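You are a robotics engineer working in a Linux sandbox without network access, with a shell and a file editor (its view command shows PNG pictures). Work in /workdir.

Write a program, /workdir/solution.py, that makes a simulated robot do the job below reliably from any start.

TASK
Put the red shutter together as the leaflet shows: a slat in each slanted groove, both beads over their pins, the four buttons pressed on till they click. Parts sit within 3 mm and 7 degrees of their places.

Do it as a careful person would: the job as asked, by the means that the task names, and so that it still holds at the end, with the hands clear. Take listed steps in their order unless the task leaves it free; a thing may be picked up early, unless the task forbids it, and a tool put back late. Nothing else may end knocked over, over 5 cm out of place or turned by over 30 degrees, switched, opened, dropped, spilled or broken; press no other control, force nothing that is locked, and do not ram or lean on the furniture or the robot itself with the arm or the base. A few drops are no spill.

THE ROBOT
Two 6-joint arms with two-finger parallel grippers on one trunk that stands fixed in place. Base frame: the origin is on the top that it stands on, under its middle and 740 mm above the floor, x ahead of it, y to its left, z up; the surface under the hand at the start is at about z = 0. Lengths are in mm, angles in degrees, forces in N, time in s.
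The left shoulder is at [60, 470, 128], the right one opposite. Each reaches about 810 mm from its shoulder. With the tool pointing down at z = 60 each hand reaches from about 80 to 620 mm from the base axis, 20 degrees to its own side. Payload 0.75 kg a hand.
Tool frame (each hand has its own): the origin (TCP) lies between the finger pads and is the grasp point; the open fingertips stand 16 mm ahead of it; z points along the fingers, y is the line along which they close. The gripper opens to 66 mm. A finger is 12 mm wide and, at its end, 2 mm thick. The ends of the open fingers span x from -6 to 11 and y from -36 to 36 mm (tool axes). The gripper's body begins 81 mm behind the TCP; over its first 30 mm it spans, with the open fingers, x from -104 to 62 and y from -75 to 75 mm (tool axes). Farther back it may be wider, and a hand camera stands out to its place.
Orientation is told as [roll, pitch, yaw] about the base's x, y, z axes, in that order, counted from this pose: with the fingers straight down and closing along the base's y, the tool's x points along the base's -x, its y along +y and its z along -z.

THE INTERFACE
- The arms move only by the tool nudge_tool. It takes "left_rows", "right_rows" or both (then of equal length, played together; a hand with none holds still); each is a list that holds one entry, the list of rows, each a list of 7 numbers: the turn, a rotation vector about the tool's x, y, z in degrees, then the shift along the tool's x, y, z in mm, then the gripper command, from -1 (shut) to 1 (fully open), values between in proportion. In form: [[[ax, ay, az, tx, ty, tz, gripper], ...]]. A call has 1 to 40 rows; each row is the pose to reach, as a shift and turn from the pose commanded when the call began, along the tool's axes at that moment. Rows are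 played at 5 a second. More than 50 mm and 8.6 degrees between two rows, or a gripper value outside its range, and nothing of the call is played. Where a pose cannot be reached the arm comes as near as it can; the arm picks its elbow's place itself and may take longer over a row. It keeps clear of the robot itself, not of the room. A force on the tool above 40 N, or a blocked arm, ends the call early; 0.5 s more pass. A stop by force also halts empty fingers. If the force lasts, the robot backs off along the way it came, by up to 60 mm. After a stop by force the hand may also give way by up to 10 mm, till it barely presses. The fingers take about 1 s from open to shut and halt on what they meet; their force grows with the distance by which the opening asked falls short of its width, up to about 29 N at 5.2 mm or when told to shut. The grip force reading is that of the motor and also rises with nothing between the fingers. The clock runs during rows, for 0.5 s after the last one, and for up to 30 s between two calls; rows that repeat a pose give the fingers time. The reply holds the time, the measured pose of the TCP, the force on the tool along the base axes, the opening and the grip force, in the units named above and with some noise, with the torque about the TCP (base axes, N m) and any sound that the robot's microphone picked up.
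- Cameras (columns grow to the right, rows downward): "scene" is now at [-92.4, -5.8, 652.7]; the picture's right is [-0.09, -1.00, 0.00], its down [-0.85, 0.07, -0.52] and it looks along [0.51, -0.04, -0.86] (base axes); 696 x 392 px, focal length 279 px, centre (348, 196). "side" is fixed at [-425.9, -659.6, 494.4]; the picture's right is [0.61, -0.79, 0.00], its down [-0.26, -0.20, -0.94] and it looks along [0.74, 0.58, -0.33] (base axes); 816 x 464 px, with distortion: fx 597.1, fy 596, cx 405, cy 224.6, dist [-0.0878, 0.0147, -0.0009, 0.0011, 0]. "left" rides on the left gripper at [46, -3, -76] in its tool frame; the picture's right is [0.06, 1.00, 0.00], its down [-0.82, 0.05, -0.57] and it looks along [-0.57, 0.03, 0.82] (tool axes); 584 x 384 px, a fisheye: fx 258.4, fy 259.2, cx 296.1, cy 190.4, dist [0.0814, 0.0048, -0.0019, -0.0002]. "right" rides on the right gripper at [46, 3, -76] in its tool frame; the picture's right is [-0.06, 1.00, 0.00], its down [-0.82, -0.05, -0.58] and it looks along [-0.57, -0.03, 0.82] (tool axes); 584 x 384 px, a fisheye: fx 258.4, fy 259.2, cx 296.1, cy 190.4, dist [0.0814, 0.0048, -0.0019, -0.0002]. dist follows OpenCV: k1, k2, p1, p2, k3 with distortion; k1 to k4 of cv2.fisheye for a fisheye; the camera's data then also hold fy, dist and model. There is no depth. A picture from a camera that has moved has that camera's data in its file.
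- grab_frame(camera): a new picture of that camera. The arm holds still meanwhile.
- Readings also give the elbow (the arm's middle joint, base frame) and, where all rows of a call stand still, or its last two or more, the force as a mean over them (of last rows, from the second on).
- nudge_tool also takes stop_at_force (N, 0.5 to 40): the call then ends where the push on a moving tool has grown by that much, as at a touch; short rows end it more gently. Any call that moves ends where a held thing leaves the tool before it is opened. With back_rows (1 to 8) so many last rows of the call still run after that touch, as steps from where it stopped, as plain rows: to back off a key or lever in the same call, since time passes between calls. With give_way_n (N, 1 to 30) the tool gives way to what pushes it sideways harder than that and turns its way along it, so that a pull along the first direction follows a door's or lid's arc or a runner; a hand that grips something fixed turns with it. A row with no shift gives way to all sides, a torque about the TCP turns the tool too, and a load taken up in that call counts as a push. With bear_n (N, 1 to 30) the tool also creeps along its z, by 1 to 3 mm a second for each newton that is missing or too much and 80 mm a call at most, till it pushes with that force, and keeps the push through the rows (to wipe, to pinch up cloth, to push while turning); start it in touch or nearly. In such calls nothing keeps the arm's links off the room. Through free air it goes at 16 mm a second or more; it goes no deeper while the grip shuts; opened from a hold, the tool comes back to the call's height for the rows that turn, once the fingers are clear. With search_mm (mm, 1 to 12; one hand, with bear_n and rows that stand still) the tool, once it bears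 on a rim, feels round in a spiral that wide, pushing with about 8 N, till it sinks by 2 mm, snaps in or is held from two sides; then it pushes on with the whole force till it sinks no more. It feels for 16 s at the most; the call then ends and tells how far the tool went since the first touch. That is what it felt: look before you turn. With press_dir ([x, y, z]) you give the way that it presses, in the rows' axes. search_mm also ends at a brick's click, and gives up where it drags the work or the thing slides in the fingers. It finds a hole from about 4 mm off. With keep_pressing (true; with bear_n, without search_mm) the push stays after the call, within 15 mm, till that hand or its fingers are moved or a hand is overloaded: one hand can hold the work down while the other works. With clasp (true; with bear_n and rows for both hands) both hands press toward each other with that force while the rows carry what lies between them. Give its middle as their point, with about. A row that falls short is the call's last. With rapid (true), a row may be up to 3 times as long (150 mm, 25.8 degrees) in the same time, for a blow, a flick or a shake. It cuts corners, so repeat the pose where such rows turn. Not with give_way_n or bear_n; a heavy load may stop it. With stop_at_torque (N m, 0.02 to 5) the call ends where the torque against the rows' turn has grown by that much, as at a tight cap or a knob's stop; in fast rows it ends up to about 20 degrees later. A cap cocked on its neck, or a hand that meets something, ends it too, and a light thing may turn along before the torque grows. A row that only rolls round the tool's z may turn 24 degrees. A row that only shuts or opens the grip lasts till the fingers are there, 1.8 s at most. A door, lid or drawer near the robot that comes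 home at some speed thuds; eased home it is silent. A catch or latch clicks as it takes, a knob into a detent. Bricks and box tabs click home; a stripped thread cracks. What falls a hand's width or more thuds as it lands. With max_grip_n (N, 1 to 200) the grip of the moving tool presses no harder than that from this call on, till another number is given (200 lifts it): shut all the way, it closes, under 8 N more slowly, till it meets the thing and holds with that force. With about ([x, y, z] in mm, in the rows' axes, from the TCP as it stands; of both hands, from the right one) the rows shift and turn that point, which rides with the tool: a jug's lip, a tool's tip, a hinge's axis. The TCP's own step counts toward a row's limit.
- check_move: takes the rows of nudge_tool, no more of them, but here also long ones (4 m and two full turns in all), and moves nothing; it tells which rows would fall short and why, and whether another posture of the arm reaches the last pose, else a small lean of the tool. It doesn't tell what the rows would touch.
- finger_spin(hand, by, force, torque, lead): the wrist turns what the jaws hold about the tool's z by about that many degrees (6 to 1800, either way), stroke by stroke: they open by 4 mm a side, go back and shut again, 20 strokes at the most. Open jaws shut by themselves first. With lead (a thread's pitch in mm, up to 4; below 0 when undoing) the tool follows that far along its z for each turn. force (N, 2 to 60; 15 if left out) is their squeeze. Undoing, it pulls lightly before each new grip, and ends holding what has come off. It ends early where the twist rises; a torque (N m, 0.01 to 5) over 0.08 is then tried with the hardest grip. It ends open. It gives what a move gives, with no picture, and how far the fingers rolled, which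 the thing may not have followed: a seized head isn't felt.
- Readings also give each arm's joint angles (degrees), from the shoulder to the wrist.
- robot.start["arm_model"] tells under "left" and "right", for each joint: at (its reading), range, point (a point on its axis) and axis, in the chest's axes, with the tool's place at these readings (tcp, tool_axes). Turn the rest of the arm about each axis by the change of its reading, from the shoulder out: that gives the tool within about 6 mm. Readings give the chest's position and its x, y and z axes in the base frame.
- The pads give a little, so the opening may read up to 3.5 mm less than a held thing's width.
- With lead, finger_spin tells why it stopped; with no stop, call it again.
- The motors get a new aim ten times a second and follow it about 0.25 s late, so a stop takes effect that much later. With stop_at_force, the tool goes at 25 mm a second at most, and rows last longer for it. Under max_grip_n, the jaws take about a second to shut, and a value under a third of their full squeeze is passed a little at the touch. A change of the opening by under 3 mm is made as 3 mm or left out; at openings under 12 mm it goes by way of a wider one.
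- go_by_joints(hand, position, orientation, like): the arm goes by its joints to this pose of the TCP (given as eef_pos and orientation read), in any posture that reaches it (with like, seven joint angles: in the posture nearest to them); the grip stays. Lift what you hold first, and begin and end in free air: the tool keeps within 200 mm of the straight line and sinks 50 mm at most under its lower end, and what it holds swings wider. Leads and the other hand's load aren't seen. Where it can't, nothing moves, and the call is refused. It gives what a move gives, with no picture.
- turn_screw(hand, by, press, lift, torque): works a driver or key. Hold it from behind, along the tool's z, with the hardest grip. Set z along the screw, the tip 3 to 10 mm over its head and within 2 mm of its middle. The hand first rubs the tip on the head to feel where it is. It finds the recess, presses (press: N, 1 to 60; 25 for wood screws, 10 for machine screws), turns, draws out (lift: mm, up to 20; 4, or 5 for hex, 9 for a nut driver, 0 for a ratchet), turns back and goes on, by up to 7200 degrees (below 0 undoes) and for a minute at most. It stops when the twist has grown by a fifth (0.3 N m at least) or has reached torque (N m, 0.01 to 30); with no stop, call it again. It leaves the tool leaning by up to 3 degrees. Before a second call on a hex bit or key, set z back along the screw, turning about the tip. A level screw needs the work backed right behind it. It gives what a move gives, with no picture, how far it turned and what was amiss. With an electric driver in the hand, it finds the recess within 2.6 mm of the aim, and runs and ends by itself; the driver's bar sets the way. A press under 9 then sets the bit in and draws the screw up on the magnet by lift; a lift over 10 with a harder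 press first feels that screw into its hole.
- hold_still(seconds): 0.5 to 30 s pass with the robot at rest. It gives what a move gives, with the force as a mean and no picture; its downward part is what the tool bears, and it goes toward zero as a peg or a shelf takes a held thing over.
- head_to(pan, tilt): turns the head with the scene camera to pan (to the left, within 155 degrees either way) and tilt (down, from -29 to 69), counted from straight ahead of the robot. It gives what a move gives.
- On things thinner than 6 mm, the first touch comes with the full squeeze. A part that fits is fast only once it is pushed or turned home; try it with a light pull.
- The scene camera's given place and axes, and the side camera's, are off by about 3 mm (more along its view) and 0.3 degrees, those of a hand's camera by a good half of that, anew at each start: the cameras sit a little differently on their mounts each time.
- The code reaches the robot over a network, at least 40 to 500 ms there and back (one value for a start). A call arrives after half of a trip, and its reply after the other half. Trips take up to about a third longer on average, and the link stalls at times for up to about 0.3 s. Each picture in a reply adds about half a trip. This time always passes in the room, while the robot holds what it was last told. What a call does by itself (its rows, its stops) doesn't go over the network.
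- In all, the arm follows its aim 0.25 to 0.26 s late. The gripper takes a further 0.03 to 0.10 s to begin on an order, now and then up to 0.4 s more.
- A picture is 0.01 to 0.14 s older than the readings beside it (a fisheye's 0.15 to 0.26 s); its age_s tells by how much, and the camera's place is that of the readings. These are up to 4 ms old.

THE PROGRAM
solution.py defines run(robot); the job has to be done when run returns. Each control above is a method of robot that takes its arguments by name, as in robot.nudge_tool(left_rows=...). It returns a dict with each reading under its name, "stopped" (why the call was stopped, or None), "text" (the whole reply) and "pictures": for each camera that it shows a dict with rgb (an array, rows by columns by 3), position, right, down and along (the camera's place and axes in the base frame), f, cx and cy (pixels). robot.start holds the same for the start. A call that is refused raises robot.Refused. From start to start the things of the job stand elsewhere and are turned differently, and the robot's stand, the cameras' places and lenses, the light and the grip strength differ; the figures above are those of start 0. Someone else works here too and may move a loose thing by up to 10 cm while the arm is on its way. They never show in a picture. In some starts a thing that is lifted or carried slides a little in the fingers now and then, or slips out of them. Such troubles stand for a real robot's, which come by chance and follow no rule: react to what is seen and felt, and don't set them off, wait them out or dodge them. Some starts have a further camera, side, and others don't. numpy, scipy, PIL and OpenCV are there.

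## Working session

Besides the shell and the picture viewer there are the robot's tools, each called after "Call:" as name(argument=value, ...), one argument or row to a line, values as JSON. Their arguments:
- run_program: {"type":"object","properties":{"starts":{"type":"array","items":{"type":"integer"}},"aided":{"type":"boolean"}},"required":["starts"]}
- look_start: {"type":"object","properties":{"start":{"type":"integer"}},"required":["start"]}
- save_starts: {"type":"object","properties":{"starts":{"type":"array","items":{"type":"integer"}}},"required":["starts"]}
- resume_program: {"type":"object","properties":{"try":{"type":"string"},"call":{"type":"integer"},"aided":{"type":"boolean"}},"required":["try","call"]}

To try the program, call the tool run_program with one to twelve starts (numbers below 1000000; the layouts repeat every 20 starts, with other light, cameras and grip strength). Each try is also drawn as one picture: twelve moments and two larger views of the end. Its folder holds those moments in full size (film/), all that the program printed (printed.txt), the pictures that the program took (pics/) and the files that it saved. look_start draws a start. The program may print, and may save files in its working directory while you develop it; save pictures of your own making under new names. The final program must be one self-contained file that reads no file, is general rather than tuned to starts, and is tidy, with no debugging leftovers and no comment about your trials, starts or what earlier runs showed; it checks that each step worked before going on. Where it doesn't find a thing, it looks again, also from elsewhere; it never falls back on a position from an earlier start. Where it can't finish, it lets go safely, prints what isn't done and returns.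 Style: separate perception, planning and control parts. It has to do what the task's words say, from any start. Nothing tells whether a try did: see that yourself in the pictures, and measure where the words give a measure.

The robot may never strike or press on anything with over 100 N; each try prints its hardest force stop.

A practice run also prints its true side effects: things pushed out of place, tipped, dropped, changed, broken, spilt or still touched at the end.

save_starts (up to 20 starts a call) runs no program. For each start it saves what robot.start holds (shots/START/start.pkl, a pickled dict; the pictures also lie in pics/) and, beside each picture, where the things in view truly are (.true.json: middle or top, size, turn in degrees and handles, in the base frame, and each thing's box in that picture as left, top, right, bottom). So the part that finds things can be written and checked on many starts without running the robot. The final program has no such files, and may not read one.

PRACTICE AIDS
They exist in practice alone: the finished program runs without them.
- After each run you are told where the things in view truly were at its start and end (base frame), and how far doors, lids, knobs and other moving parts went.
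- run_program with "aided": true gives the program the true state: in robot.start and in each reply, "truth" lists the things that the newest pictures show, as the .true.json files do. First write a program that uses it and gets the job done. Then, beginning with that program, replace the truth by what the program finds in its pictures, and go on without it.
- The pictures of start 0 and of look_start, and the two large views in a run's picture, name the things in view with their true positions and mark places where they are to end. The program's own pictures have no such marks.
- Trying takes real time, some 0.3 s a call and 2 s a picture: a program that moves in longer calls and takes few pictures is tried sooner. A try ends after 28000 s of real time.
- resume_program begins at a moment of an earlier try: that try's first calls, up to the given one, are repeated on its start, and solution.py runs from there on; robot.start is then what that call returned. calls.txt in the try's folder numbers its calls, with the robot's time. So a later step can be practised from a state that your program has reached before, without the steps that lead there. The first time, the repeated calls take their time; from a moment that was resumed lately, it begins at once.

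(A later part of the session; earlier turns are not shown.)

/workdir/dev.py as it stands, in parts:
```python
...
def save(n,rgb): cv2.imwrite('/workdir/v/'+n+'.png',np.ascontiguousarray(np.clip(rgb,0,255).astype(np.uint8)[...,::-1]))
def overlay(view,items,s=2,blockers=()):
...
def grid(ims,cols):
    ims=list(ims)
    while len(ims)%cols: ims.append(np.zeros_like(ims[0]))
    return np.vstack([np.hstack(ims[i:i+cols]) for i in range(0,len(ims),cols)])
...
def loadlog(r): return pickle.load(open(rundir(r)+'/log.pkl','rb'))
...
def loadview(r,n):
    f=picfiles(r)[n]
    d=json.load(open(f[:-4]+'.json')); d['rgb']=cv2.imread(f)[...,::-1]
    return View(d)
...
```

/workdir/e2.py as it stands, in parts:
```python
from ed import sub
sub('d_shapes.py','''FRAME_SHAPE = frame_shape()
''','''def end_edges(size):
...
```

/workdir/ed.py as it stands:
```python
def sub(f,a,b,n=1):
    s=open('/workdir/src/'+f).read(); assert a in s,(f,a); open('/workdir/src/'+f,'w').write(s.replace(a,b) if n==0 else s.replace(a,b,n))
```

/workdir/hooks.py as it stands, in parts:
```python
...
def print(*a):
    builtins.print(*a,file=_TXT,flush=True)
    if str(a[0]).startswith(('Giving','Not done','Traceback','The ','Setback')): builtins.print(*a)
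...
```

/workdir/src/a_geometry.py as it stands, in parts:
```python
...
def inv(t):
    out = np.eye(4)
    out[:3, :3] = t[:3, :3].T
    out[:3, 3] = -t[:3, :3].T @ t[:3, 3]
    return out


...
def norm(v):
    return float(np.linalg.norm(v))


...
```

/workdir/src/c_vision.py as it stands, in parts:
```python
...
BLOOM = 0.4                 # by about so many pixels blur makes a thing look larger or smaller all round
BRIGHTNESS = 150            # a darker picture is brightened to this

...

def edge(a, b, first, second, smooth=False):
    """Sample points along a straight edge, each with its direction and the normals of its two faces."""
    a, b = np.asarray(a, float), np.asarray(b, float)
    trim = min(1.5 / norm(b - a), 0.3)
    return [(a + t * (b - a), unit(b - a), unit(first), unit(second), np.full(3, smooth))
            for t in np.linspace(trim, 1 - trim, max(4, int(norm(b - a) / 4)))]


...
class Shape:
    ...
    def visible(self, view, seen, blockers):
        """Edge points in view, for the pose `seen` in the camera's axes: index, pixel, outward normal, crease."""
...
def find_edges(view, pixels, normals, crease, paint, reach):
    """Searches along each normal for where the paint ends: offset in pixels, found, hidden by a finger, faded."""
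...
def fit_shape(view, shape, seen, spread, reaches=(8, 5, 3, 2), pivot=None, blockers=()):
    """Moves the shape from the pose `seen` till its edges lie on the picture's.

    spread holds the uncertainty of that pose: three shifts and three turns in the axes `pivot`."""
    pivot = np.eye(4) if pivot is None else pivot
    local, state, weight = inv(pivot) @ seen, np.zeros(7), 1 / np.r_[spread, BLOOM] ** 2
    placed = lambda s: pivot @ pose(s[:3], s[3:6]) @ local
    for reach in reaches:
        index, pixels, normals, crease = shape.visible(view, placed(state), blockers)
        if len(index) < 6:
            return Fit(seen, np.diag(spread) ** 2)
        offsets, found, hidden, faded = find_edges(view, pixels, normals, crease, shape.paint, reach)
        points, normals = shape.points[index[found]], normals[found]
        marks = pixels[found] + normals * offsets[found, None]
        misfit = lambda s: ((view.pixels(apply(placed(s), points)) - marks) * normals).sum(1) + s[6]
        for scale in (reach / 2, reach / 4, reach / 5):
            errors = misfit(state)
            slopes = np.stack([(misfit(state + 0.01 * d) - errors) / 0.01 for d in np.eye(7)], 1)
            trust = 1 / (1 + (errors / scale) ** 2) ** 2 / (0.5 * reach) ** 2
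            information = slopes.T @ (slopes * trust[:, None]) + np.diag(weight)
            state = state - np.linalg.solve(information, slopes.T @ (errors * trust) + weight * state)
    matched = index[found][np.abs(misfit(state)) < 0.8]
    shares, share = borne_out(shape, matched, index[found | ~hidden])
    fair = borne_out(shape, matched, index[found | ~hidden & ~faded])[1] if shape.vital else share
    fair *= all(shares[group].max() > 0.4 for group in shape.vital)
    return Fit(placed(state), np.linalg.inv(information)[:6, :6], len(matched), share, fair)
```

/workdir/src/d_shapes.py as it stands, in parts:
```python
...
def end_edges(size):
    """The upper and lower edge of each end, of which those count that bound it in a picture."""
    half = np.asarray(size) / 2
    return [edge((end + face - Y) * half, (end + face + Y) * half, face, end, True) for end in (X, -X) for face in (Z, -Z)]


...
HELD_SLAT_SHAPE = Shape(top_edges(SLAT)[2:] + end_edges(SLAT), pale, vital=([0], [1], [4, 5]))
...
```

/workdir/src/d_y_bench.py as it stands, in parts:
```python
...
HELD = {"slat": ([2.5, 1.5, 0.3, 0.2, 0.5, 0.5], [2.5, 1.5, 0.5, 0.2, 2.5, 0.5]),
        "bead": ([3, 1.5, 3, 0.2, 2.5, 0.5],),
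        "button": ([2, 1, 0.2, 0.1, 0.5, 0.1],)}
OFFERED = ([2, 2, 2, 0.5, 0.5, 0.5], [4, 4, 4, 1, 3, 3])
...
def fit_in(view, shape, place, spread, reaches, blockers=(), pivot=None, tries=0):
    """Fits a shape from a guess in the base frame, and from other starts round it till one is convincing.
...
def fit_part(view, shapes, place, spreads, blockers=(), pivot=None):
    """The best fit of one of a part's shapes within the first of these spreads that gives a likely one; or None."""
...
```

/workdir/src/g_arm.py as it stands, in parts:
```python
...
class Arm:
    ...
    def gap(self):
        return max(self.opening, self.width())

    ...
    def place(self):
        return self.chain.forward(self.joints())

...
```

```bash
cd /workdir && cat t44.py t49.py t51.py t52.py; ls runs | tail -30; cat runs/027_start37/log.txt | head -120
```

```text
# proposals in hand pictures
from dev import *
def bench_for(r):
    start,S=pickle.load(open(rundir(r)+'/snaps.pkl','rb')); S=S[0]
    B=Bench.__new__(Bench); B.frame=S['frame']; B.leaflet=Box(*S['leaflet']); B.parts=[]; B.stands=[]; B.arms=[]
    class R: pass
    R.start=start
    link=Link(R); arms=[Arm(link,s) for s in('left','right')]
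    B.feet=robot_feet([a.chain for a in arms]); B.arms=arms
    return B,arms
def view_for(r,n,arms):
    start,S=pickle.load(open(rundir(r)+'/snaps.pkl','rb'))
    L=loadlog(r); v=loadview(r,n); c=[l[2] for l in L if l[0]=='pic' and l[1]==n][0]
    call=[l for l in L if l[0]=='call' and l[1]==c][0]; cam=call[3]['camera']
    if cam=='scene': return v,None
    s=([s for s in S if s['p']<=n] or S[:1])[-1]
    arm=arms[cam=='right']; C=Calibration(arms,s['first']); arm.chain=C.chain(arm,s['values'])
    for l in L:
        if l[0]=='call' and l[1]<=c: arm.link.reading.update(l[4])
    v.joints=arm.joints(); arm.locate(v); return v,arm
if __name__=='__main__':
    r='026_start29'; B,arms=bench_for(r)
    for n in (45,46,47,48,135,143,144):
        v,arm=view_for(r,n,arms); near=v.on_level(v.centre,8,v.place)
        plan=Plan(v,near,460,10,1.5,[B.leaflet]+B.feet+[Box.between((-104, -204, 0), (104, 204, PIN_TOP)).moved(B.frame)])
        print(n,[(round(float(s),2),p[:2,3].round().tolist()) for s,p in plan.dots(whiteness(plan.rgb),0.08)])
# re-run logged held / seated fits with the present code
from dev import *
from multiprocessing import Pool
def job(r):
    L=loadlog(r); out=[]; done=set()
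    for l in L:
        if l[0]!='fit' or l[2]=='scene' or (l[1],l[3]) in done: continue
        seated=l[3]=='SLAT_SHAPE' and abs(l[-1][2,2])<.9
        held=l[3] in('HELD_SLAT_SHAPE','BUTTON_SHAPE','BEAD_SHAPE') and norm(l[4][:3,3])<(125 if l[3]=='BUTTON_SHAPE' else 140 if l[3]!='BEAD_SHAPE' else 200) and list(l[5])[:2] in([2.5,1.5],[2,1],[3,1.5])
        if not(seated or held): continue
        done.add((l[1],l[3])); v=loadview(r,l[1]); v.place=l[12]; bl=[Box(v.place@a,b) for a,b in l[8]]
        if seated:
            f=fit_part(v,SEATED_SHAPES['slat'],l[-1],SEATED['slat'],bl)
            out.append(('seated',r,l[1],f and max(apply(inv(l[-1])@f.place,X*e*SLAT/2)[2] for e in(1,-1)),f and f.fair))
        else:
            kind={'HELD_SLAT_SHAPE':'slat','BUTTON_SHAPE':'button','BEAD_SHAPE':'bead'}[l[3]]
            if kind=='bead': continue
            f=fit_part(v,[HELD_SHAPES[kind]],l[-1],HELD[kind],pivot=v.place@l[7])
            old=[m for m in L if m[0]=='fit' and m[1]==l[1] and m[3]==l[3]][-1]
            out.append((kind,r,l[1],f and np.r_[(inv(old[9])@f.seen)[:3,3],turn_of(inv(old[9])@f.seen)],f and f.fair,old[11],f and f.count,old[10]))
    return out
R=sum(Pool(2).map(job,[os.path.basename(d) for p in sys.argv[1:] for d in sorted(glob.glob('runs/%s*'%p))]),[])
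S=[r for r in R if r[0]=='seated']; print('seated',len(S),[r[1:] for r in S if r[3] is None or abs(r[3])>2],np.percentile([r[4] for r in S if r[4]],[0,5,50]))
for kind in('slat','button'):
    S=[r for r in R if r[0]==kind]; print(kind,len(S),'nofit',[(r[1][-2:],r[2],round(r[5],2)) for r in S if r[3] is None])
    G=[r for r in S if r[3] is not None]; print(' fair',np.percentile([r[4] for r in G],[0,5,50]),'diff sd',np.std([r[3] for r in G],0),np.mean([r[3] for r in G],0))
    for r in G:
        if np.abs(r[3][:3]).max()>1: print('   ',r[1:3],r[3].round(1),np.round(r[4:],2))
# offered fits
from dev import *
import dev
from multiprocessing import Pool
def job(r):
    L=loadlog(r); out=[]; done=set()
    for l in L:
        if l[0]=='fit' and l[3]=='HELD_SLAT_SHAPE' and list(l[5])[:3]==[2,2,2] and l[1] not in done:
            done.add(l[1]); v=loadview(r,l[1]); v.place=l[12]; v.finger_line=np.inf; row=[]
            for b in (1e-3,.4):
                dev.BLOOM=b; f=fit_part(v,[HELD_SLAT_SHAPE],l[-1],OFFERED)
                row+=[*(inv(l[-1])@f.place)[:3,3],f.share] if f else [np.nan]*4
            out.append((r,l[1],np.array(row)))
    return out
R=sum(Pool(2).map(job,[os.path.basename(d) for p in sys.argv[1:] for d in sorted(glob.glob('runs/%s*'%p))]),[])
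A=np.array([r[2] for r in R]); print(len(A),np.nanmean(A,0),np.nanstd(A,0))
for r in R:
    if not np.abs(r[2]).max()<2: print(*r)
from t44 import *
r='027_start37'; L=loadlog(r); S=HELD_SLAT_SHAPE; ims=[]
def ends(v,seen,sc=6):
    idx,px,nr,cr=S.visible(v,seen,[]); off,found,hid,fad=find_edges(v,px,nr,cr,pale,2)
    print('   ',[(e,int((S.edge[idx]==e).sum()),int((found&(abs(off)<.8))[S.edge[idx]==e].sum()),np.median(off[(S.edge[idx]==e)&found]).round(2)) for e in range(6) if ((S.edge[idx]==e)&found).any()])
    for end in (-1,1):
        c=v.pixels((seen@pose((end*79,0,18)))[:3,3]); M=np.array([[sc,0,125-sc*c[0]],[0,sc,125-sc*c[1]]])
        im=cv2.warpAffine(v.rgb,M,(250,250),flags=cv2.INTER_CUBIC).clip(0,255).astype(np.uint8)
        for p,o,f,h in zip(px,off,found,hid):
            cv2.circle(im,tuple(np.round(M@np.r_[p,1]).astype(int)),2,(0,255,0) if f and abs(o)<.8 else ((0,128,255) if h else (255,255,0)),-1)
        ims.append(im)
for n in (3,19,4):
    l=[l for l in L if l[0]=='fit' and l[1]==n and l[3]=='HELD_SLAT_SHAPE'][0]; v=loadview(r,n); v.place=l[12]
    if n!=4: v.finger_line=np.inf
    g=inv(v.place)@l[-1]; ends(v,g)
    f=fit_shape(v,S,g,l[5],(14,10,7,5,3,2),l[7]); print('plain',f.count,f.share,f.fair,gap(np.eye(4),inv(g)@f.seen)); ends(v,f.seen)
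    f=fit_in(v,S,l[-1],l[5],(14,10,7,5,3,2),(),v.place@l[7],24); print('multi',f.count,f.share,f.fair,gap(np.eye(4),inv(g)@f.seen)); ends(v,f.seen)
save('a',grid(ims,6))
021_start15
021_start16
021_start17
021_start18
021_start19
021_start5
021_start6
022_start17
023_start17
024_start21
024_start22
024_start23
024_start24
024_start25
024_start27
024_start28
024_start29
024_start33
024_start36
024_start37
024_start38
025_start25
025_start29
025_start33
025_start37
026_start25
026_start29
026_start33
026_start37
027_start37
DROP ('slat', 0)
Setback: a slat is not in the fingers.
c4 p0 look slat flat slat [ 289. -500.    0.] lacking 0
c4 p0 TAKE flat slat [ 304. -480.    3.] -> [   0. -108.   32.] right 0 t=136
c9 p1  PASS
   p2 offered [-1.4  0.7 -0.8 -0.  -0.  -0.1] 68/0.86
c17 p2  PASS
   p3 offered [-5.3  0.5  1.5 -0.  -0.2 -0.4] 79/0.86/0.97
   stand d 2.5 calls 3 F [-8.2, -7.3, 13.9]
   p4 held d [-6.5  0.2  0.5 -0.3  0.6  0.3] 63/0.90 
   above [-0.  -0.4 47.7 -0.3 -0.1  0.1] right
   p5 stage [ 0.2 -0.7 30.7 -0.2  0.2  0.1] F [-0.1, -1.1, 2.9] d [-0.4 -0.1  0.1 -0.   0.1 -0.2] 65/0.93 
   p6 stage [ 1.4 -0.5 18.2 -0.2  0.1  0.1] F [1.0, 0.2, 4.1] d [-1.  -0.   0.2 -0.   0.2 -0. ] 62/0.82 
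   last [ 1.4 -0.5 18.2 -0.2  0.1  0.1] F [1.0, 0.2, 4.1]
   p7 seated -1.5 480/0.94 71/0.98
c41 p7 TAKE slat [ 429. -431.   24.] -> [  0. -76.  32.] right 0 t=254
DROP ('slat', 1)
Setback: a slat is not in the fingers.
c50 p9 look slat flat slat [ 442. -414.    0.] lacking 0
c50 p9 TAKE slat [ 468. -376.   24.] -> [  0. -76.  32.] right 0 t=270
   stand d -1.2 calls 3 F [-6.6, -5.7, 5.8]
   p11 held d [ 0.8 -0.   0.4 -0.   0.5  0. ] 56/0.83/0.84 
   above [-0.  -0.2 47.1 -0.2  0.3  0.1] right
   p12 stage [-0.  -0.2 31.3 -0.1  0.2  0.1] F [1.5, -1.1, 2.0] d [-0.  -0.   0.1 -0.   0.1  0.1] 64/0.89 
   p13 stage [-0.5 -0.2 18.5 -0.1  0.1  0. ] F [0.7, 0.2, 3.5] d [-0.  0.  0. -0.  0. -0.] 62/0.89 
   last [-0.5 -0.2 18.5 -0.1  0.1  0. ] F [0.7, 0.2, 3.5]
   p14 seated -0.3 459/0.96 77/0.97
c70 p14 TAKE slat [ 451. -401.   24.] -> [  0. -43.  32.] right 0 t=326
DROP ('slat', 2)
Setback: a slat is not in the fingers.
c79 p16 look slat flat slat [ 392. -246.    0.] lacking 0
c79 p16 TAKE flat slat [ 378. -245.   54.] -> [  0. -43.  32.] right 0 t=349
c84 p17  PASS
   p18 offered [-1.6  2.2 -0.9 -0.   0.1 -0.3] 64/0.83/0.89
c92 p18  PASS
   p19 offered [-5.3 -0.3  1.   0.  -0.  -0.3] 78/0.85/0.91
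   stand d -11.4 calls 5 F [-1.2, -1.2, 5.3]
   p20 held d [0. 0. 0. 0. 0. 0.] 47/0.75/0.00 48/0.76/0.00 NOFIT
   above [-0.   0.2 46.9 -0.2  0.2 -0.1] right
   p21 stage [ 5.1 -0.4 30.6 -0.3  0.4  0.6] F [-0.6, -1.2, 4.2] d [-5.1  0.   0.7  0.2  0.4 -0.5] 51/0.62/0.78 
   p22 stage [ 2.8  0.5 22.4 -0.  -2.5  0.3] F [2.7, 0.6, 5.2] d [ 0.2  0.1 -2.4  0.2 -2.3 -0.1] 43/0.55/0.00 49/0.61/0.77 
   MISS
Setback: a slat missed its seat.
   stand d 3.6 calls 2 F [-1.9, -3.7, 4.8]
   p23 held d [-0.8 -0.3 -0.4 -0.1 -0.5  0.2] 50/0.77/0.81 
   above [-0.3  0.7 46.7 -0.  -0.1 -0.1] right
   p24 stage [ 1.   1.3 32.6  0.7 -1.   0.4] F [-4.7, -5.2, 2.5] d [ 0.9  0.6  0.3 -0.5 -0.6 -0.2] 54/0.64/0.80 
   p25 stage [ 1.8  1.2 19.2  0.4 -0.3  0.4] F [-6.6, -5.7, 1.8] d [0. 0. 0. 0. 0. 0.] 44/0.53/0.00 52/0.55/0.69 NOFIT
   MISS
Setback: a slat missed its seat.
   stand d -12.1 calls 5 F [-3.2, -4.7, 2.7]
   p26 held d [ 0.4 -0.4  0.7 -0.   1.   0.2] 49/0.59/0.00 52/0.62/0.83 
   above [ 0.2 -0.  47.3 -0.2 -0.  -0. ] right
   p27 stage [ 0.9 -0.3 31.1 -0.1 -0.1  0.1] F [-4.6, -4.0, 2.2] d [0. 0. 0. 0. 0. 0.] 46/0.57/0.00 47/0.59/0.00 NOFIT
   MISS
Setback: a slat missed its seat.
c138 p27  PASS
   p28 offered [-2.2 -0.1  1.1 -1.1 -1.8  0.8] 59/0.62/0.79
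c146 p28  PASS
   p29 offered [-2.2 -0.   2.5  0.1 -0.3 -0.2] 68/0.86/0.87
   stand d -12.2 calls 5 F [1.2, -3.1, 3.3]
   p30 held d [0. 0. 0. 0. 0. 0.] 43/0.54/0.00 39/0.51/0.00 NOFIT
   above [ 0.7 -0.3 47.7  0.1 -0.1 -0.1] right
   p31 stage [ 0.2 -0.4 31.9 -0.2  0.   0.1] F [-5.4, -4.9, 2.6] d [0. 0. 0. 0. 0. 0.] 34/0.42/0.00 35/0.40/0.00 NOFIT
   MISS
Setback: a slat missed its seat.
  [171] nudge_tool stopped in row 7 (right hand): the held thing left the tool; the commanded pose is now the measured one 
Setback: a slat is not in the fingers.
c174 p32 look slat flat slat [ 389. -162.    0.] lacking 1
c178 p34 look slat [-129. -548.   24.] lacking 1
c180 p35 look slat [ 421. -407.   24.] lacking 1
c182 p36 look slat [-129. -383.   24.] lacking 1
c185 p37 look slat [ 20. 587.  24.] lacking 1
c187 p38 look slat [-36. 578.  24.] lacking 1
c189 p39 look slat [-104.  584.   24.] lacking 1
c192 p40 look slat [ -71. -569.   24.] lacking 1
c195 p41 look slat [215. 585.  24.] lacking 1
c198 p42 look flat slat [ 416. -118.    4.] lacking 0
c198 p42 TAKE flat slat [ 406. -127.   35.] -> [  0. -43.  32.] left 20 t=838
c204 p43  PASS
   p44 offered [ 3.8 -3.9  0.4 -2.   2.3 -0.9] 44/0.63/0.00 50/0.72/0.77
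   stand d -0.9 calls 3 F [-7.4, -7.6, 6.1]
   p45 held d [ 2.3 -0.   0.2  0.   0.3  0.2] 64/0.89/0.94 
   above [-0.3 -0.4 46.7 -0.   0.1  0.1] right
   p46 stage [-0.3  1.4 32.7  0.6 -1.6  0.2] F [-6.3, -5.5, 2.8] d [-0.1  0.4 -0.6 -0.4 -1.6  0.3] 50/0.78/0.80 
   p47 stage [-0.4  0.3 18.   0.1 -0.   0.2] F [-6.4, -4.2, -0.3] d [-0.  -0.3 -0.   0.  -0.  -0.2] 64/0.92 
   last [-0.4  0.3 18.   0.1 -0.   0.2] F [-6.4, -4.2, -0.3]
   p48 seated -0.7 435/0.94 75/0.98
c228 p48 TAKE slat [461. 346.  24.] -> [  0. -10.  32.] left 0 t=911
c234 p49  PASS
   p50 offered [ 1.2 -0.7 -0.7  0.   0.1 -0.3] 83/0.98/0.98
   stand d -2.5 calls 4 F [-5.5, -7.8, 10.5]
   p51 held d [ 2.9 -0.   0.2 -0.   0.3  0.1] 49/0.77/0.80 
   above [-0.2 -0.3 46.6 -0.   0.1  0.1] right
   p52 stage [ 0.6  0.2 30.3 -0.1  0.2  0.1] F [-6.1, -5.2, 1.1] d [ 0.1  0.   0.1 -0.   0.1 -0.1] 59/0.84 
   p53 stage [ 0.3  0.2 17.6  0.   0.1  0.1] F [-1.5, -2.4, 2.8] d [-0.  0.  0. -0.  0. -0.] 60/0.89/0.90 
   last [ 0.3  0.2 17.6  0.   0.1  0.1] F [-1.5, -2.4, 2.8]
   p54 seated -1.1 412/0.93 71/0.95
c258 p54 TAKE slat [468. 312.  24.] -> [ 0. 23. 32.] left 0 t=981
DROP ('slat', 4)
Setback: a slat is not in the fingers.
c268 p56 look slat flat slat [462. 341.   0.] lacking 0
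c268 p56 TAKE slat [474. 278.  24.] -> [ 0. 23. 32.] left 0 t=1003
c273 p57  PASS
   p58 offered [-0.8 -0.3  0.6  0.   0.  -0.3] 86/1.00
   stand d -1.0 calls 3 F [-5.7, -8.3, 8.6]
   p59 held d [ 0.4 -0.1  0.1 -0.   0.1  0.1] 59/0.85/0.86 
   above [ 0.5 -0.1 46.9 -0.  -0.1  0. ] right
   p60 stage [ 0.7  0.4 30.9 -0.1 -0.   0.1] F [-5.9, -5.7, 1.4] d [-0.   0.1 -0.1  0.  -0.1 -0. ] 65/0.90 
   p61 stage [ 0.8 -0.  17.7 -0.1  0.  -0. ] F [-4.2, -5.0, 2.3] d [ 0.  -0.   0.1  0.   0.1  0. ] 61/0.89 
   last [ 0.8 -0.  17.7 -0.1  0.  -0. ] F [-4.2, -5.0, 2.3]
   p62 seated -1.0 373/0.93 73/0.97
c295 p62 TAKE slat [487. 213.  24.] -> [ 0. 56. 32.] left 0 t=1088
DROP ('slat', 5)
Setback: a slat is not in the fingers.
c305 p64 look slat flat slat [259. 299.   0.] lacking 0
c305 p64 TAKE flat slat [249. 315.   3.] -> [ 0. 56. 32.] left 0 t=1112
c310 p65  PASS
   p66 offered [ 1.6  0.1 -0.4 -0.  -0.   0.2] 63/0.82
   stand d -1.3 calls 4 F [-6.0, -8.4, 7.2]
```

```bash
cd /workdir && cp -r src bak/src_028pre && python3 - <<'E'
from ed import sub
sub('c_vision.py','''def edge(a, b, first, second, smooth=False):''','''def edge(a, b, first, second, smooth=False, least=4):''')
sub('c_vision.py','''max(4, int(norm(b - a) / 4))''','''max(least, int(norm(b - a) / 4))''')
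sub('d_shapes.py','''face, end, True) for end''','''face, end, True, 12) for end''')
sub('c_vision.py','''shares[group].max() > 0.4''','''shares[group].max() > VITAL''')
sub('c_vision.py','''BRIGHTNESS = 150 ''','''VITAL = 0.55                # so much of a vital edge has to show
BRIGHTNESS = 150 ''')
E
python3 t52.py; time python3 t51.py 024 026 027
```

```text
    [(0, 39, 18, np.float64(0.53)), (1, 39, 21, np.float64(-0.53)), (5, 12, 0, np.float64(-1.24))]
plain 100 0.9727564102564102 0.9727564102564102 [ 0.99  0.43 -2.91 -0.01  0.16 -0.4 ]
    [(0, 39, 39, np.float64(0.16)), (1, 39, 38, np.float64(0.17)), (2, 12, 12, np.float64(0.02)), (5, 12, 9, np.float64(-0.41))]
multi 100 0.9727564102564102 0.9727564102564102 [ 0.99  0.43 -2.91 -0.01  0.16 -0.4 ]
    [(0, 39, 39, np.float64(0.16)), (1, 39, 38, np.float64(0.17)), (2, 12, 12, np.float64(0.02)), (5, 12, 9, np.float64(-0.41))]
    [(0, 39, 27, np.float64(-0.38)), (1, 39, 22, np.float64(0.61)), (5, 12, 12, np.float64(-0.11))]
plain 101 0.9935897435897436 0.9935897435897436 [ 0.23 -0.36 -3.09  0.01  0.21 -0.32]
    [(0, 39, 37, np.float64(0.25)), (1, 39, 38, np.float64(0.19)), (2, 12, 12, np.float64(0.15)), (5, 12, 12, np.float64(0.21))]
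multi 101 0.9935897435897436 0.9935897435897436 [ 0.23 -0.36 -3.09  0.01  0.21 -0.32]
    [(0, 39, 37, np.float64(0.25)), (1, 39, 38, np.float64(0.19)), (2, 12, 12, np.float64(0.15)), (5, 12, 12, np.float64(0.21))]
    [(0, 39, 28, np.float64(0.22)), (1, 39, 11, np.float64(-0.84))]
plain 69 0.6882102272727272 0.0 [ 2.32  0.28  0.25  0.   -0.36 -0.08]
    [(0, 39, 27, np.float64(-0.36)), (1, 39, 26, np.float64(-0.41)), (2, 12, 12, np.float64(-0.16))]
multi 84 0.9478609625668449 0.9478609625668449 [ 6.37  0.27 -0.44  0.    0.5  -0.08]
    [(0, 39, 29, np.float64(-0.31)), (1, 39, 27, np.float64(-0.31)), (2, 12, 12, np.float64(-0.34)), (5, 12, 12, np.float64(-0.36))]
79 [-0.11 -0.18 -0.27  0.96 -0.08 -0.18 -0.65  0.97] [1.37 0.73 1.26 0.05 1.41 0.73 1.01 0.05]
024_start21 50 [ 0.5  -0.97 -2.53  1.    0.58 -1.   -2.93  1.  ]
024_start21 57 [-2.01 -0.59 -0.5   0.98 -1.99 -0.59 -0.6   0.98]
024_start21 64 [-2.33 -0.89 -0.84  0.99 -2.25 -0.89 -1.17  0.99]
024_start21 71 [-2.96 -0.74 -0.75  0.99 -2.86 -0.73 -1.03  0.99]
024_start22 41 [ 2.18 -0.82  0.75  0.88  2.48 -0.74  0.15  0.99]
024_start22 48 [ 3.39 -0.6  -1.56  0.95  3.57 -0.61 -2.01  0.99]
024_start22 62 [ 0.73 -1.15 -1.98  0.9   1.04 -1.18 -2.61  0.99]
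024_start23 61 [-2.3  -0.24  0.06  1.   -2.17 -0.24 -0.24  1.  ]
024_start24 58 [ 1.64 -0.71  2.25  0.99  1.67 -0.73  2.14  0.99]
024_start25 47 [ 2.04 -0.35  1.45  0.94 -3.12 -0.36  0.56  0.83]
024_start25 61 [  nan   nan   nan   nan -0.41 -0.4  -0.53  0.83]
024_start29 137 [-2.02 -0.63 -1.38  0.98 -1.94 -0.65 -1.75  0.99]
024_start33 49 [-2.11  0.01  1.06  0.85 -0.32  0.12 -1.47  0.97]
024_start36 52 [-4.18 -0.61  0.23  0.99 -4.09 -0.6  -0.08  1.  ]
024_start38 46 [ 2.56  1.55 -0.4   0.99  2.66  1.54 -0.62  0.99]
026_start25 57 [ 2.43  0.32 -1.31  0.97  2.62  0.31 -1.78  0.99]
026_start25 63 [ 1.91  0.36 -1.05  1.    2.06  0.34 -1.54  1.  ]
027_start37 2 [-2.53  0.64  0.05  0.88 -2.65  0.66  0.45  0.92]
027_start37 3 [ 0.94  0.44 -2.66  0.95  0.99  0.43 -2.91  0.97]
027_start37 18 [-1.57  2.22 -0.9   0.86 -1.68  2.23 -0.55  0.86]
027_start37 19 [ 0.14 -0.37 -2.83  0.97  0.23 -0.36 -3.09  0.99]
027_start37 28 [-0.95 -0.97  6.96  0.74 -2.67 -0.27  1.44  0.62]
027_start37 29 [-2.18 -0.16  2.5   0.88 -2.15 -0.19  2.41  0.88]
027_start37 44 [nan nan nan nan nan nan nan nan]
real	0m16.237s
user	0m22.955s
sys	0m0.324s
```

```bash
cd /workdir && grep -A8 "p47 offered" runs/024_start25/log.txt | head -20; grep -A6 "p61 offered" runs/024_start25/log.txt; time python3 t49.py 024 026 027
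```

```text
   p47 offered [ 1.4 -0.7 -3.9  0.4 -0.8  0.6] 61/0.81
   p48 held d [-0.7 -0.2 -0.5 -0.  -0.9  0.2] 46/0.75 
   above [-0.1  0.5 47.4 -0.1  0.1 -0.1] right
   p49 stage [-2.9  0.4 32.3  0.2 -1.  -0.2] F [-0.7, -3.1, 2.3] d [ 3.2  0.1 -0.6 -0.2 -0.9  0.1] 42/0.74 
   p50 stage [-0.2 -0.3 21.8  0.1  0.2  0.2] F [-4.2, -4.2, 0.5] d [ 0.   0.1  0.1  0.   0.2 -0.1] 41/0.73 
   last [-0.2 -0.3 21.8  0.1  0.2  0.2] F [-4.2, -4.2, 0.5]
   p51 seated None 385/0.90 59/0.68
   p52 seated None 432/0.89 43/0.50
   p53 seated None 362/0.89 51/0.59
   p61 offered [-0.5 -0.2 -0.1  0.   0.  -0.2] 59/0.79
   p62 held d [-4.3  0.1 -0.3 -0.2 -0.2 -0.1] 58/0.73 
   above [ 0.5  5.7 49.8  0.9 -0.4 -0.4] right
   p63 stage [-0.4 10.6 37.8  1.9 -0.1 -1. ] F [-1.7, 0.2, 14.7] d [ 0.3 -0.2  0.2  0.   0.4  0.1] 55/0.81 
   MISS
Setback: a slat missed its seat.
   p64 held d [-0.4  0.1  0.2  0.   0.3  0. ] 62/0.81 
seated 141 [('024_start24', 47, np.float64(28.485488358038733), np.float64(0.975)), ('024_start25', 51, np.float64(15.967010762410744), np.float64(0.8137651821862348)), ('024_start25', 52, np.float64(15.298320905245891), np.float64(0.945054945054945)), ('024_start25', 53, np.float64(50.23701678600128), np.float64(0.9188888888888889))] [0.8  0.85 0.95]
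slat 157 nofit [('25', 46, np.float64(0.24)), ('25', 95, np.float64(0.58)), ('29', 88, np.float64(0.49)), ('29', 122, np.float64(0.61)), ('29', 140, np.float64(0.44)), ('37', 20, np.float64(0.76)), ('37', 21, np.float64(0.62)), ('37', 22, np.float64(0.61)), ('37', 23, np.float64(0.77)), ('37', 25, np.float64(0.55)), ('37', 27, np.float64(0.59)), ('37', 30, np.float64(0.51)), ('37', 31, np.float64(0.4))]
 fair [0.83 0.87 0.92] diff sd [1.06 0.08 0.89 0.11 1.05 0.07] [ 0.02  0.01 -0.19 -0.01  0.21 -0.  ]
    ('024_start24', 57) [ 0.4  0.1 -2.  -0.  -1.2 -0.1] [ 0.97  0.86 85.   58.  ]
    ('024_start25', 60) [-2.2  0.5  0.4  0.1  4.7 -0.2] [ 0.88  0.31 69.   10.  ]
    ('024_start29', 64) [-0.1 -0.1 -2.  -0.2  0.4 -0. ] [ 0.92  0.66 64.   56.  ]
    ('024_start29', 65) [-0.8  0.  -4.4  0.3  2.2 -0.1] [ 0.92  0.65 59.   50.  ]
    ('024_start29', 67) [-2.6 -0.3 -4.9 -0.1  4.9 -0.3] [ 0.92  0.7  55.   43.  ]
    ('024_start29', 84) [-0.5 -0.  -3.   0.2  2.4 -0.1] [ 0.87  0.6  54.   45.  ]
    ('024_start29', 86) [-0.5 -0.1 -1.5 -0.1  1.6 -0. ] [ 0.9   0.63 58.   49.  ]
    ('024_start29', 87) [-1.5  0.1 -0.3  0.7  7.6  0.1] [ 0.89  0.67 62.   53.  ]
    ('024_start29', 118) [-0.4  0.  -1.3  0.1  1.2  0. ] [ 0.91  0.67 58.   53.  ]
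    ('024_start29', 119) [-0.6 -0.1 -1.4 -0.   2.  -0. ] [ 0.92  0.66 61.   52.  ]
    ('024_start29', 138) [-1.2 -0.2 -4.8 -0.2  3.4 -0.1] [ 0.9   0.65 59.   50.  ]
    ('024_start29', 139) [-0.2 -0.1 -3.3 -0.   0.5 -0.1] [ 0.92  0.66 62.   51.  ]
    ('026_start25', 27) [ 3.6  0.  -0.4 -0.   0.6  0. ] [ 0.93  0.81 82.   52.  ]
    ('026_start29', 98) [10.6  0.  -0.2  0.   0.8 -0. ] [ 0.87  0.77 65.   53.  ]
    ('026_start29', 103) [ 0.4  0.1  1.3 -0.  -1.3  0.1] [ 0.92  0.68 64.   58.  ]
    ('026_start29', 109) [-0.3 -0.  -1.1  0.   1.1 -0.1] [ 0.88  0.82 77.   64.  ]
    ('026_start29', 110) [ 4.   0.  -0.9  0.2  0.7 -0. ] [ 0.92  0.82 76.   51.  ]
    ('026_start33', 67) [ 0.5 -0.2 -2.9 -0.   3.3 -0.2] [ 0.93  0.82 65.   55.  ]
    ('027_start37', 26) [ 1.  -0.1 -1.2  0.   3.6  0. ] [ 0.88  0.62 64.   52.  ]
button 126 nofit [('23', 94, np.float64(0.8)), ('27', 91, np.float64(0.56)), ('27', 117, np.float64(0.53)), ('27', 118, np.float64(0.5)), ('28', 89, np.float64(0.51)), ('36', 91, np.float64(0.56)), ('36', 92, np.float64(0.53)), ('37', 89, np.float64(0.63)), ('38', 83, np.float64(0.48)), ('33', 91, np.float64(0.66)), ('33', 94, np.float64(0.7))]
 fair [0.71 0.77 0.89] diff sd [0.08 0.17 0.13 0.08 0.4  0.06] [ 0.01 -0.01 -0.02  0.01  0.   -0.  ]
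    ('026_start25', 89) [-0.1  1.2 -0.2  0.1 -0.1 -0. ] [ 0.89  0.5  31.    4.  ]
real	0m53.252s
user	1m42.672s
sys	0m0.618s
```

```bash
cd /workdir && cat > t53.py <<'E'
from t44 import *
import dev
S=HELD_SLAT_SHAPE; ims=[]
for r,n in (('024_start25',47),('027_start37',44),('027_start37',28),('027_start37',18)):
    L=loadlog(r)
    l=[l for l in L if l[0]=='fit' and l[1]==n and l[3]=='HELD_SLAT_SHAPE'][0]; v=loadview(r,n); v.place=l[12]; v.finger_line=np.inf
    f=fit_in(v,S,l[-1],OFFERED[0],(14,10,7,5,3,2),(),None,24); print(f.count,f.share,f.fair,gap(np.eye(4),inv(l[-1])@f.place))
    ims.append(overlay(v,[(S,f.seen)],2)[0:640,300:900])
save('a',grid(ims,4))
E
python3 t53.py
```

```text
87 0.8317307692307692 0.8432017543859649 [-3.12 -0.36  0.56  0.01  0.05  0.04]
70 0.7948717948717948 0.0 [ 2.89 -3.98 -1.26 -0.09 -0.33 -0.49]
69 0.6153846153846154 0.8205128205128206 [-2.67 -0.27  1.44 -0.68  0.51  0.4 ]
80 0.8589743589743589 0.9012820512820513 [-1.68  2.23 -0.55 -0.05  0.08 -0.29]
```

View /workdir/v/a.png

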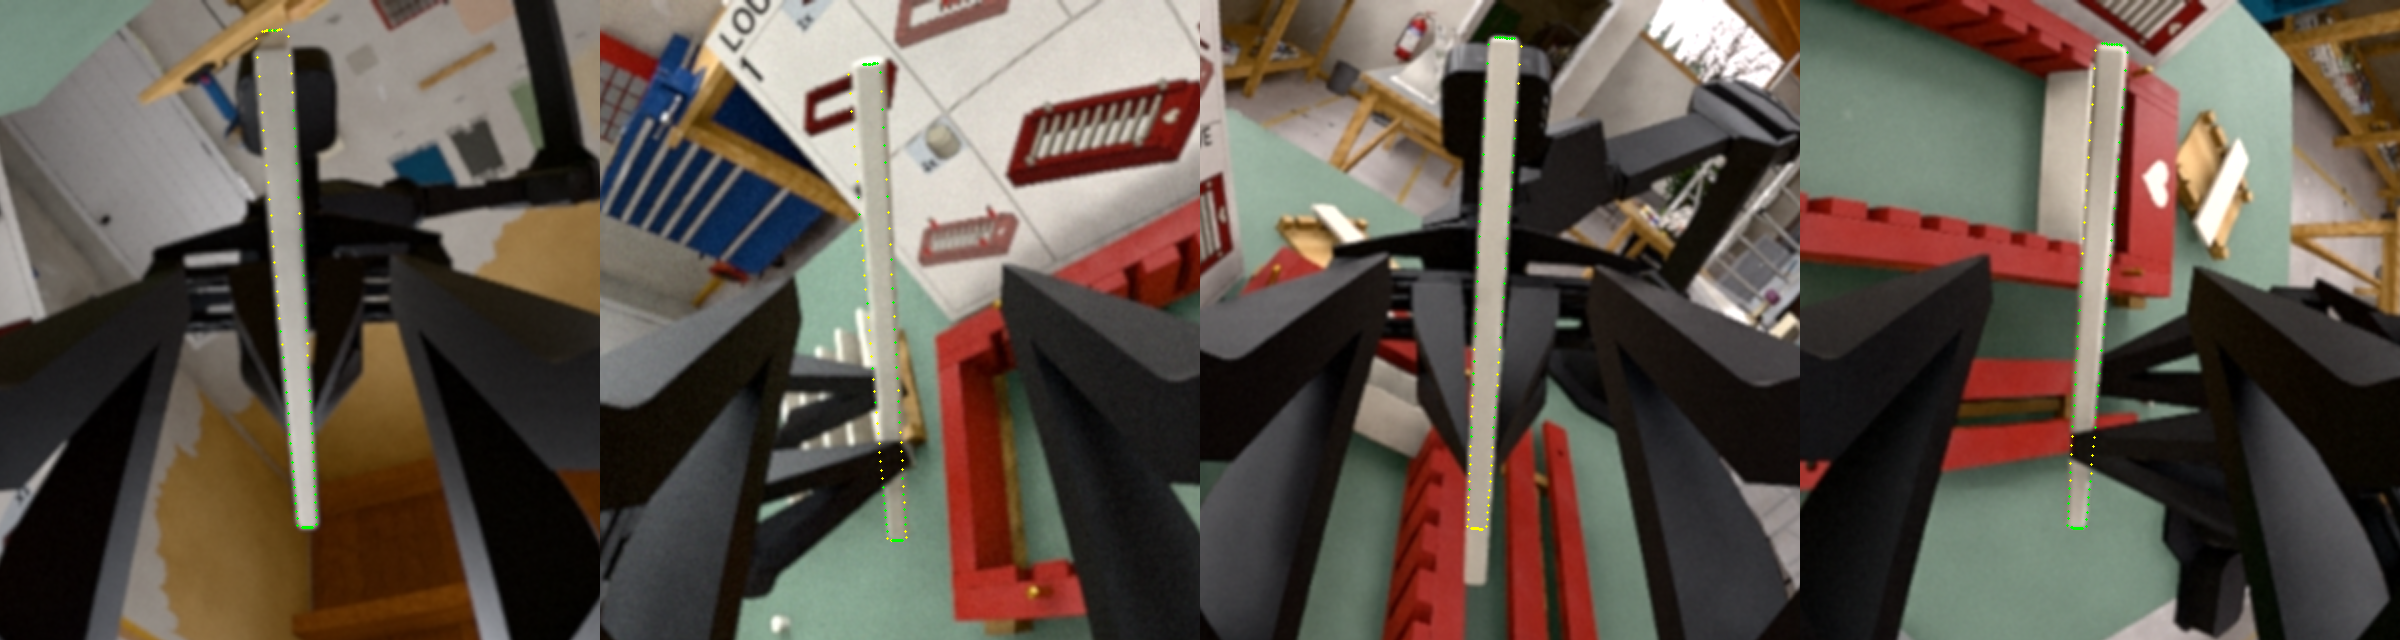

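```bash
cd /workdir && cat > t54.py <<'E'
from t44 import *
import dev
S=HELD_SLAT_SHAPE; ims=[]
for a in sys.argv[1:]:
    r,n=a.split(':'); n=int(n)
    L=loadlog(r)
    l=[l for l in L if l[0]=='fit' and l[1]==n and l[3]=='HELD_SLAT_SHAPE'][0]; v=loadview(r,n); v.place=l[12]
    f=fit_part(v,[S],l[-1],HELD['slat'],pivot=v.place@l[7]) or fit_in(v,S,l[-1],HELD['slat'][0],(14,10,7,5,3,2),(),v.place@l[7],24)
    print(r,n,f.count,f.share,f.fair,gap(np.eye(4),inv(l[-1])@f.place))
    idx,px,nr,cr=S.visible(v,f.seen,[]); off,found,hid,fad=find_edges(v,px,nr,cr,pale,2)
    print('   ',[(e,int((S.edge[idx]==e).sum()),int((found&(abs(off)<.8))[S.edge[idx]==e].sum())) for e in range(6)])
    ims.append(overlay(v,[(S,f.seen)],2)[0:768,400:800])
save('a',grid(ims,6))
E
python3 t54.py 026_start29:98 026_start25:27 026_start29:110 027_start37:20 027_start37:21 027_start37:23
```

```text
026_start29 98 65 0.6393939393939394 0.8686868686868687 [-0.3   0.08  0.07  0.05  1.01  0.09]
    [(0, 39, 28), (1, 39, 25), (2, 12, 0), (3, 0, 0), (4, 12, 12), (5, 0, 0)]
026_start25 27 82 0.919897504456328 0.9261363636363636 [-0.35 -0.03 -0.37  0.    0.5  -0.16]
    [(0, 39, 31), (1, 39, 24), (2, 12, 11), (3, 0, 0), (4, 12, 12), (5, 0, 0)]
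026_start29 110 76 0.9237012987012987 0.9237012987012987 [-0.37  0.03 -1.11  0.18  1.07 -0.01]
    [(0, 39, 30), (1, 39, 21), (2, 12, 12), (3, 0, 0), (4, 12, 12), (5, 0, 0)]
027_start37 20 71 0.8560606060606061 0.0 [ 5.76 -0.03 -0.36 -0.05 -0.06  0.28]
    [(0, 39, 28), (1, 39, 9), (2, 12, 12), (3, 0, 0), (4, 0, 0), (5, 12, 12)]
027_start37 21 60 0.6107536764705882 0.0 [ 4.93  0.15  0.39  0.22 -0.1   0.49]
    [(0, 39, 32), (1, 39, 15), (2, 12, 0), (3, 0, 0), (4, 0, 0), (5, 12, 12)]
027_start37 23 69 0.8308823529411765 0.0 [ 0.4  -0.11  0.39  0.42 -1.1  -0.53]
    [(0, 39, 29), (1, 39, 10), (2, 12, 6), (3, 0, 0), (4, 0, 0), (5, 12, 12)]
```

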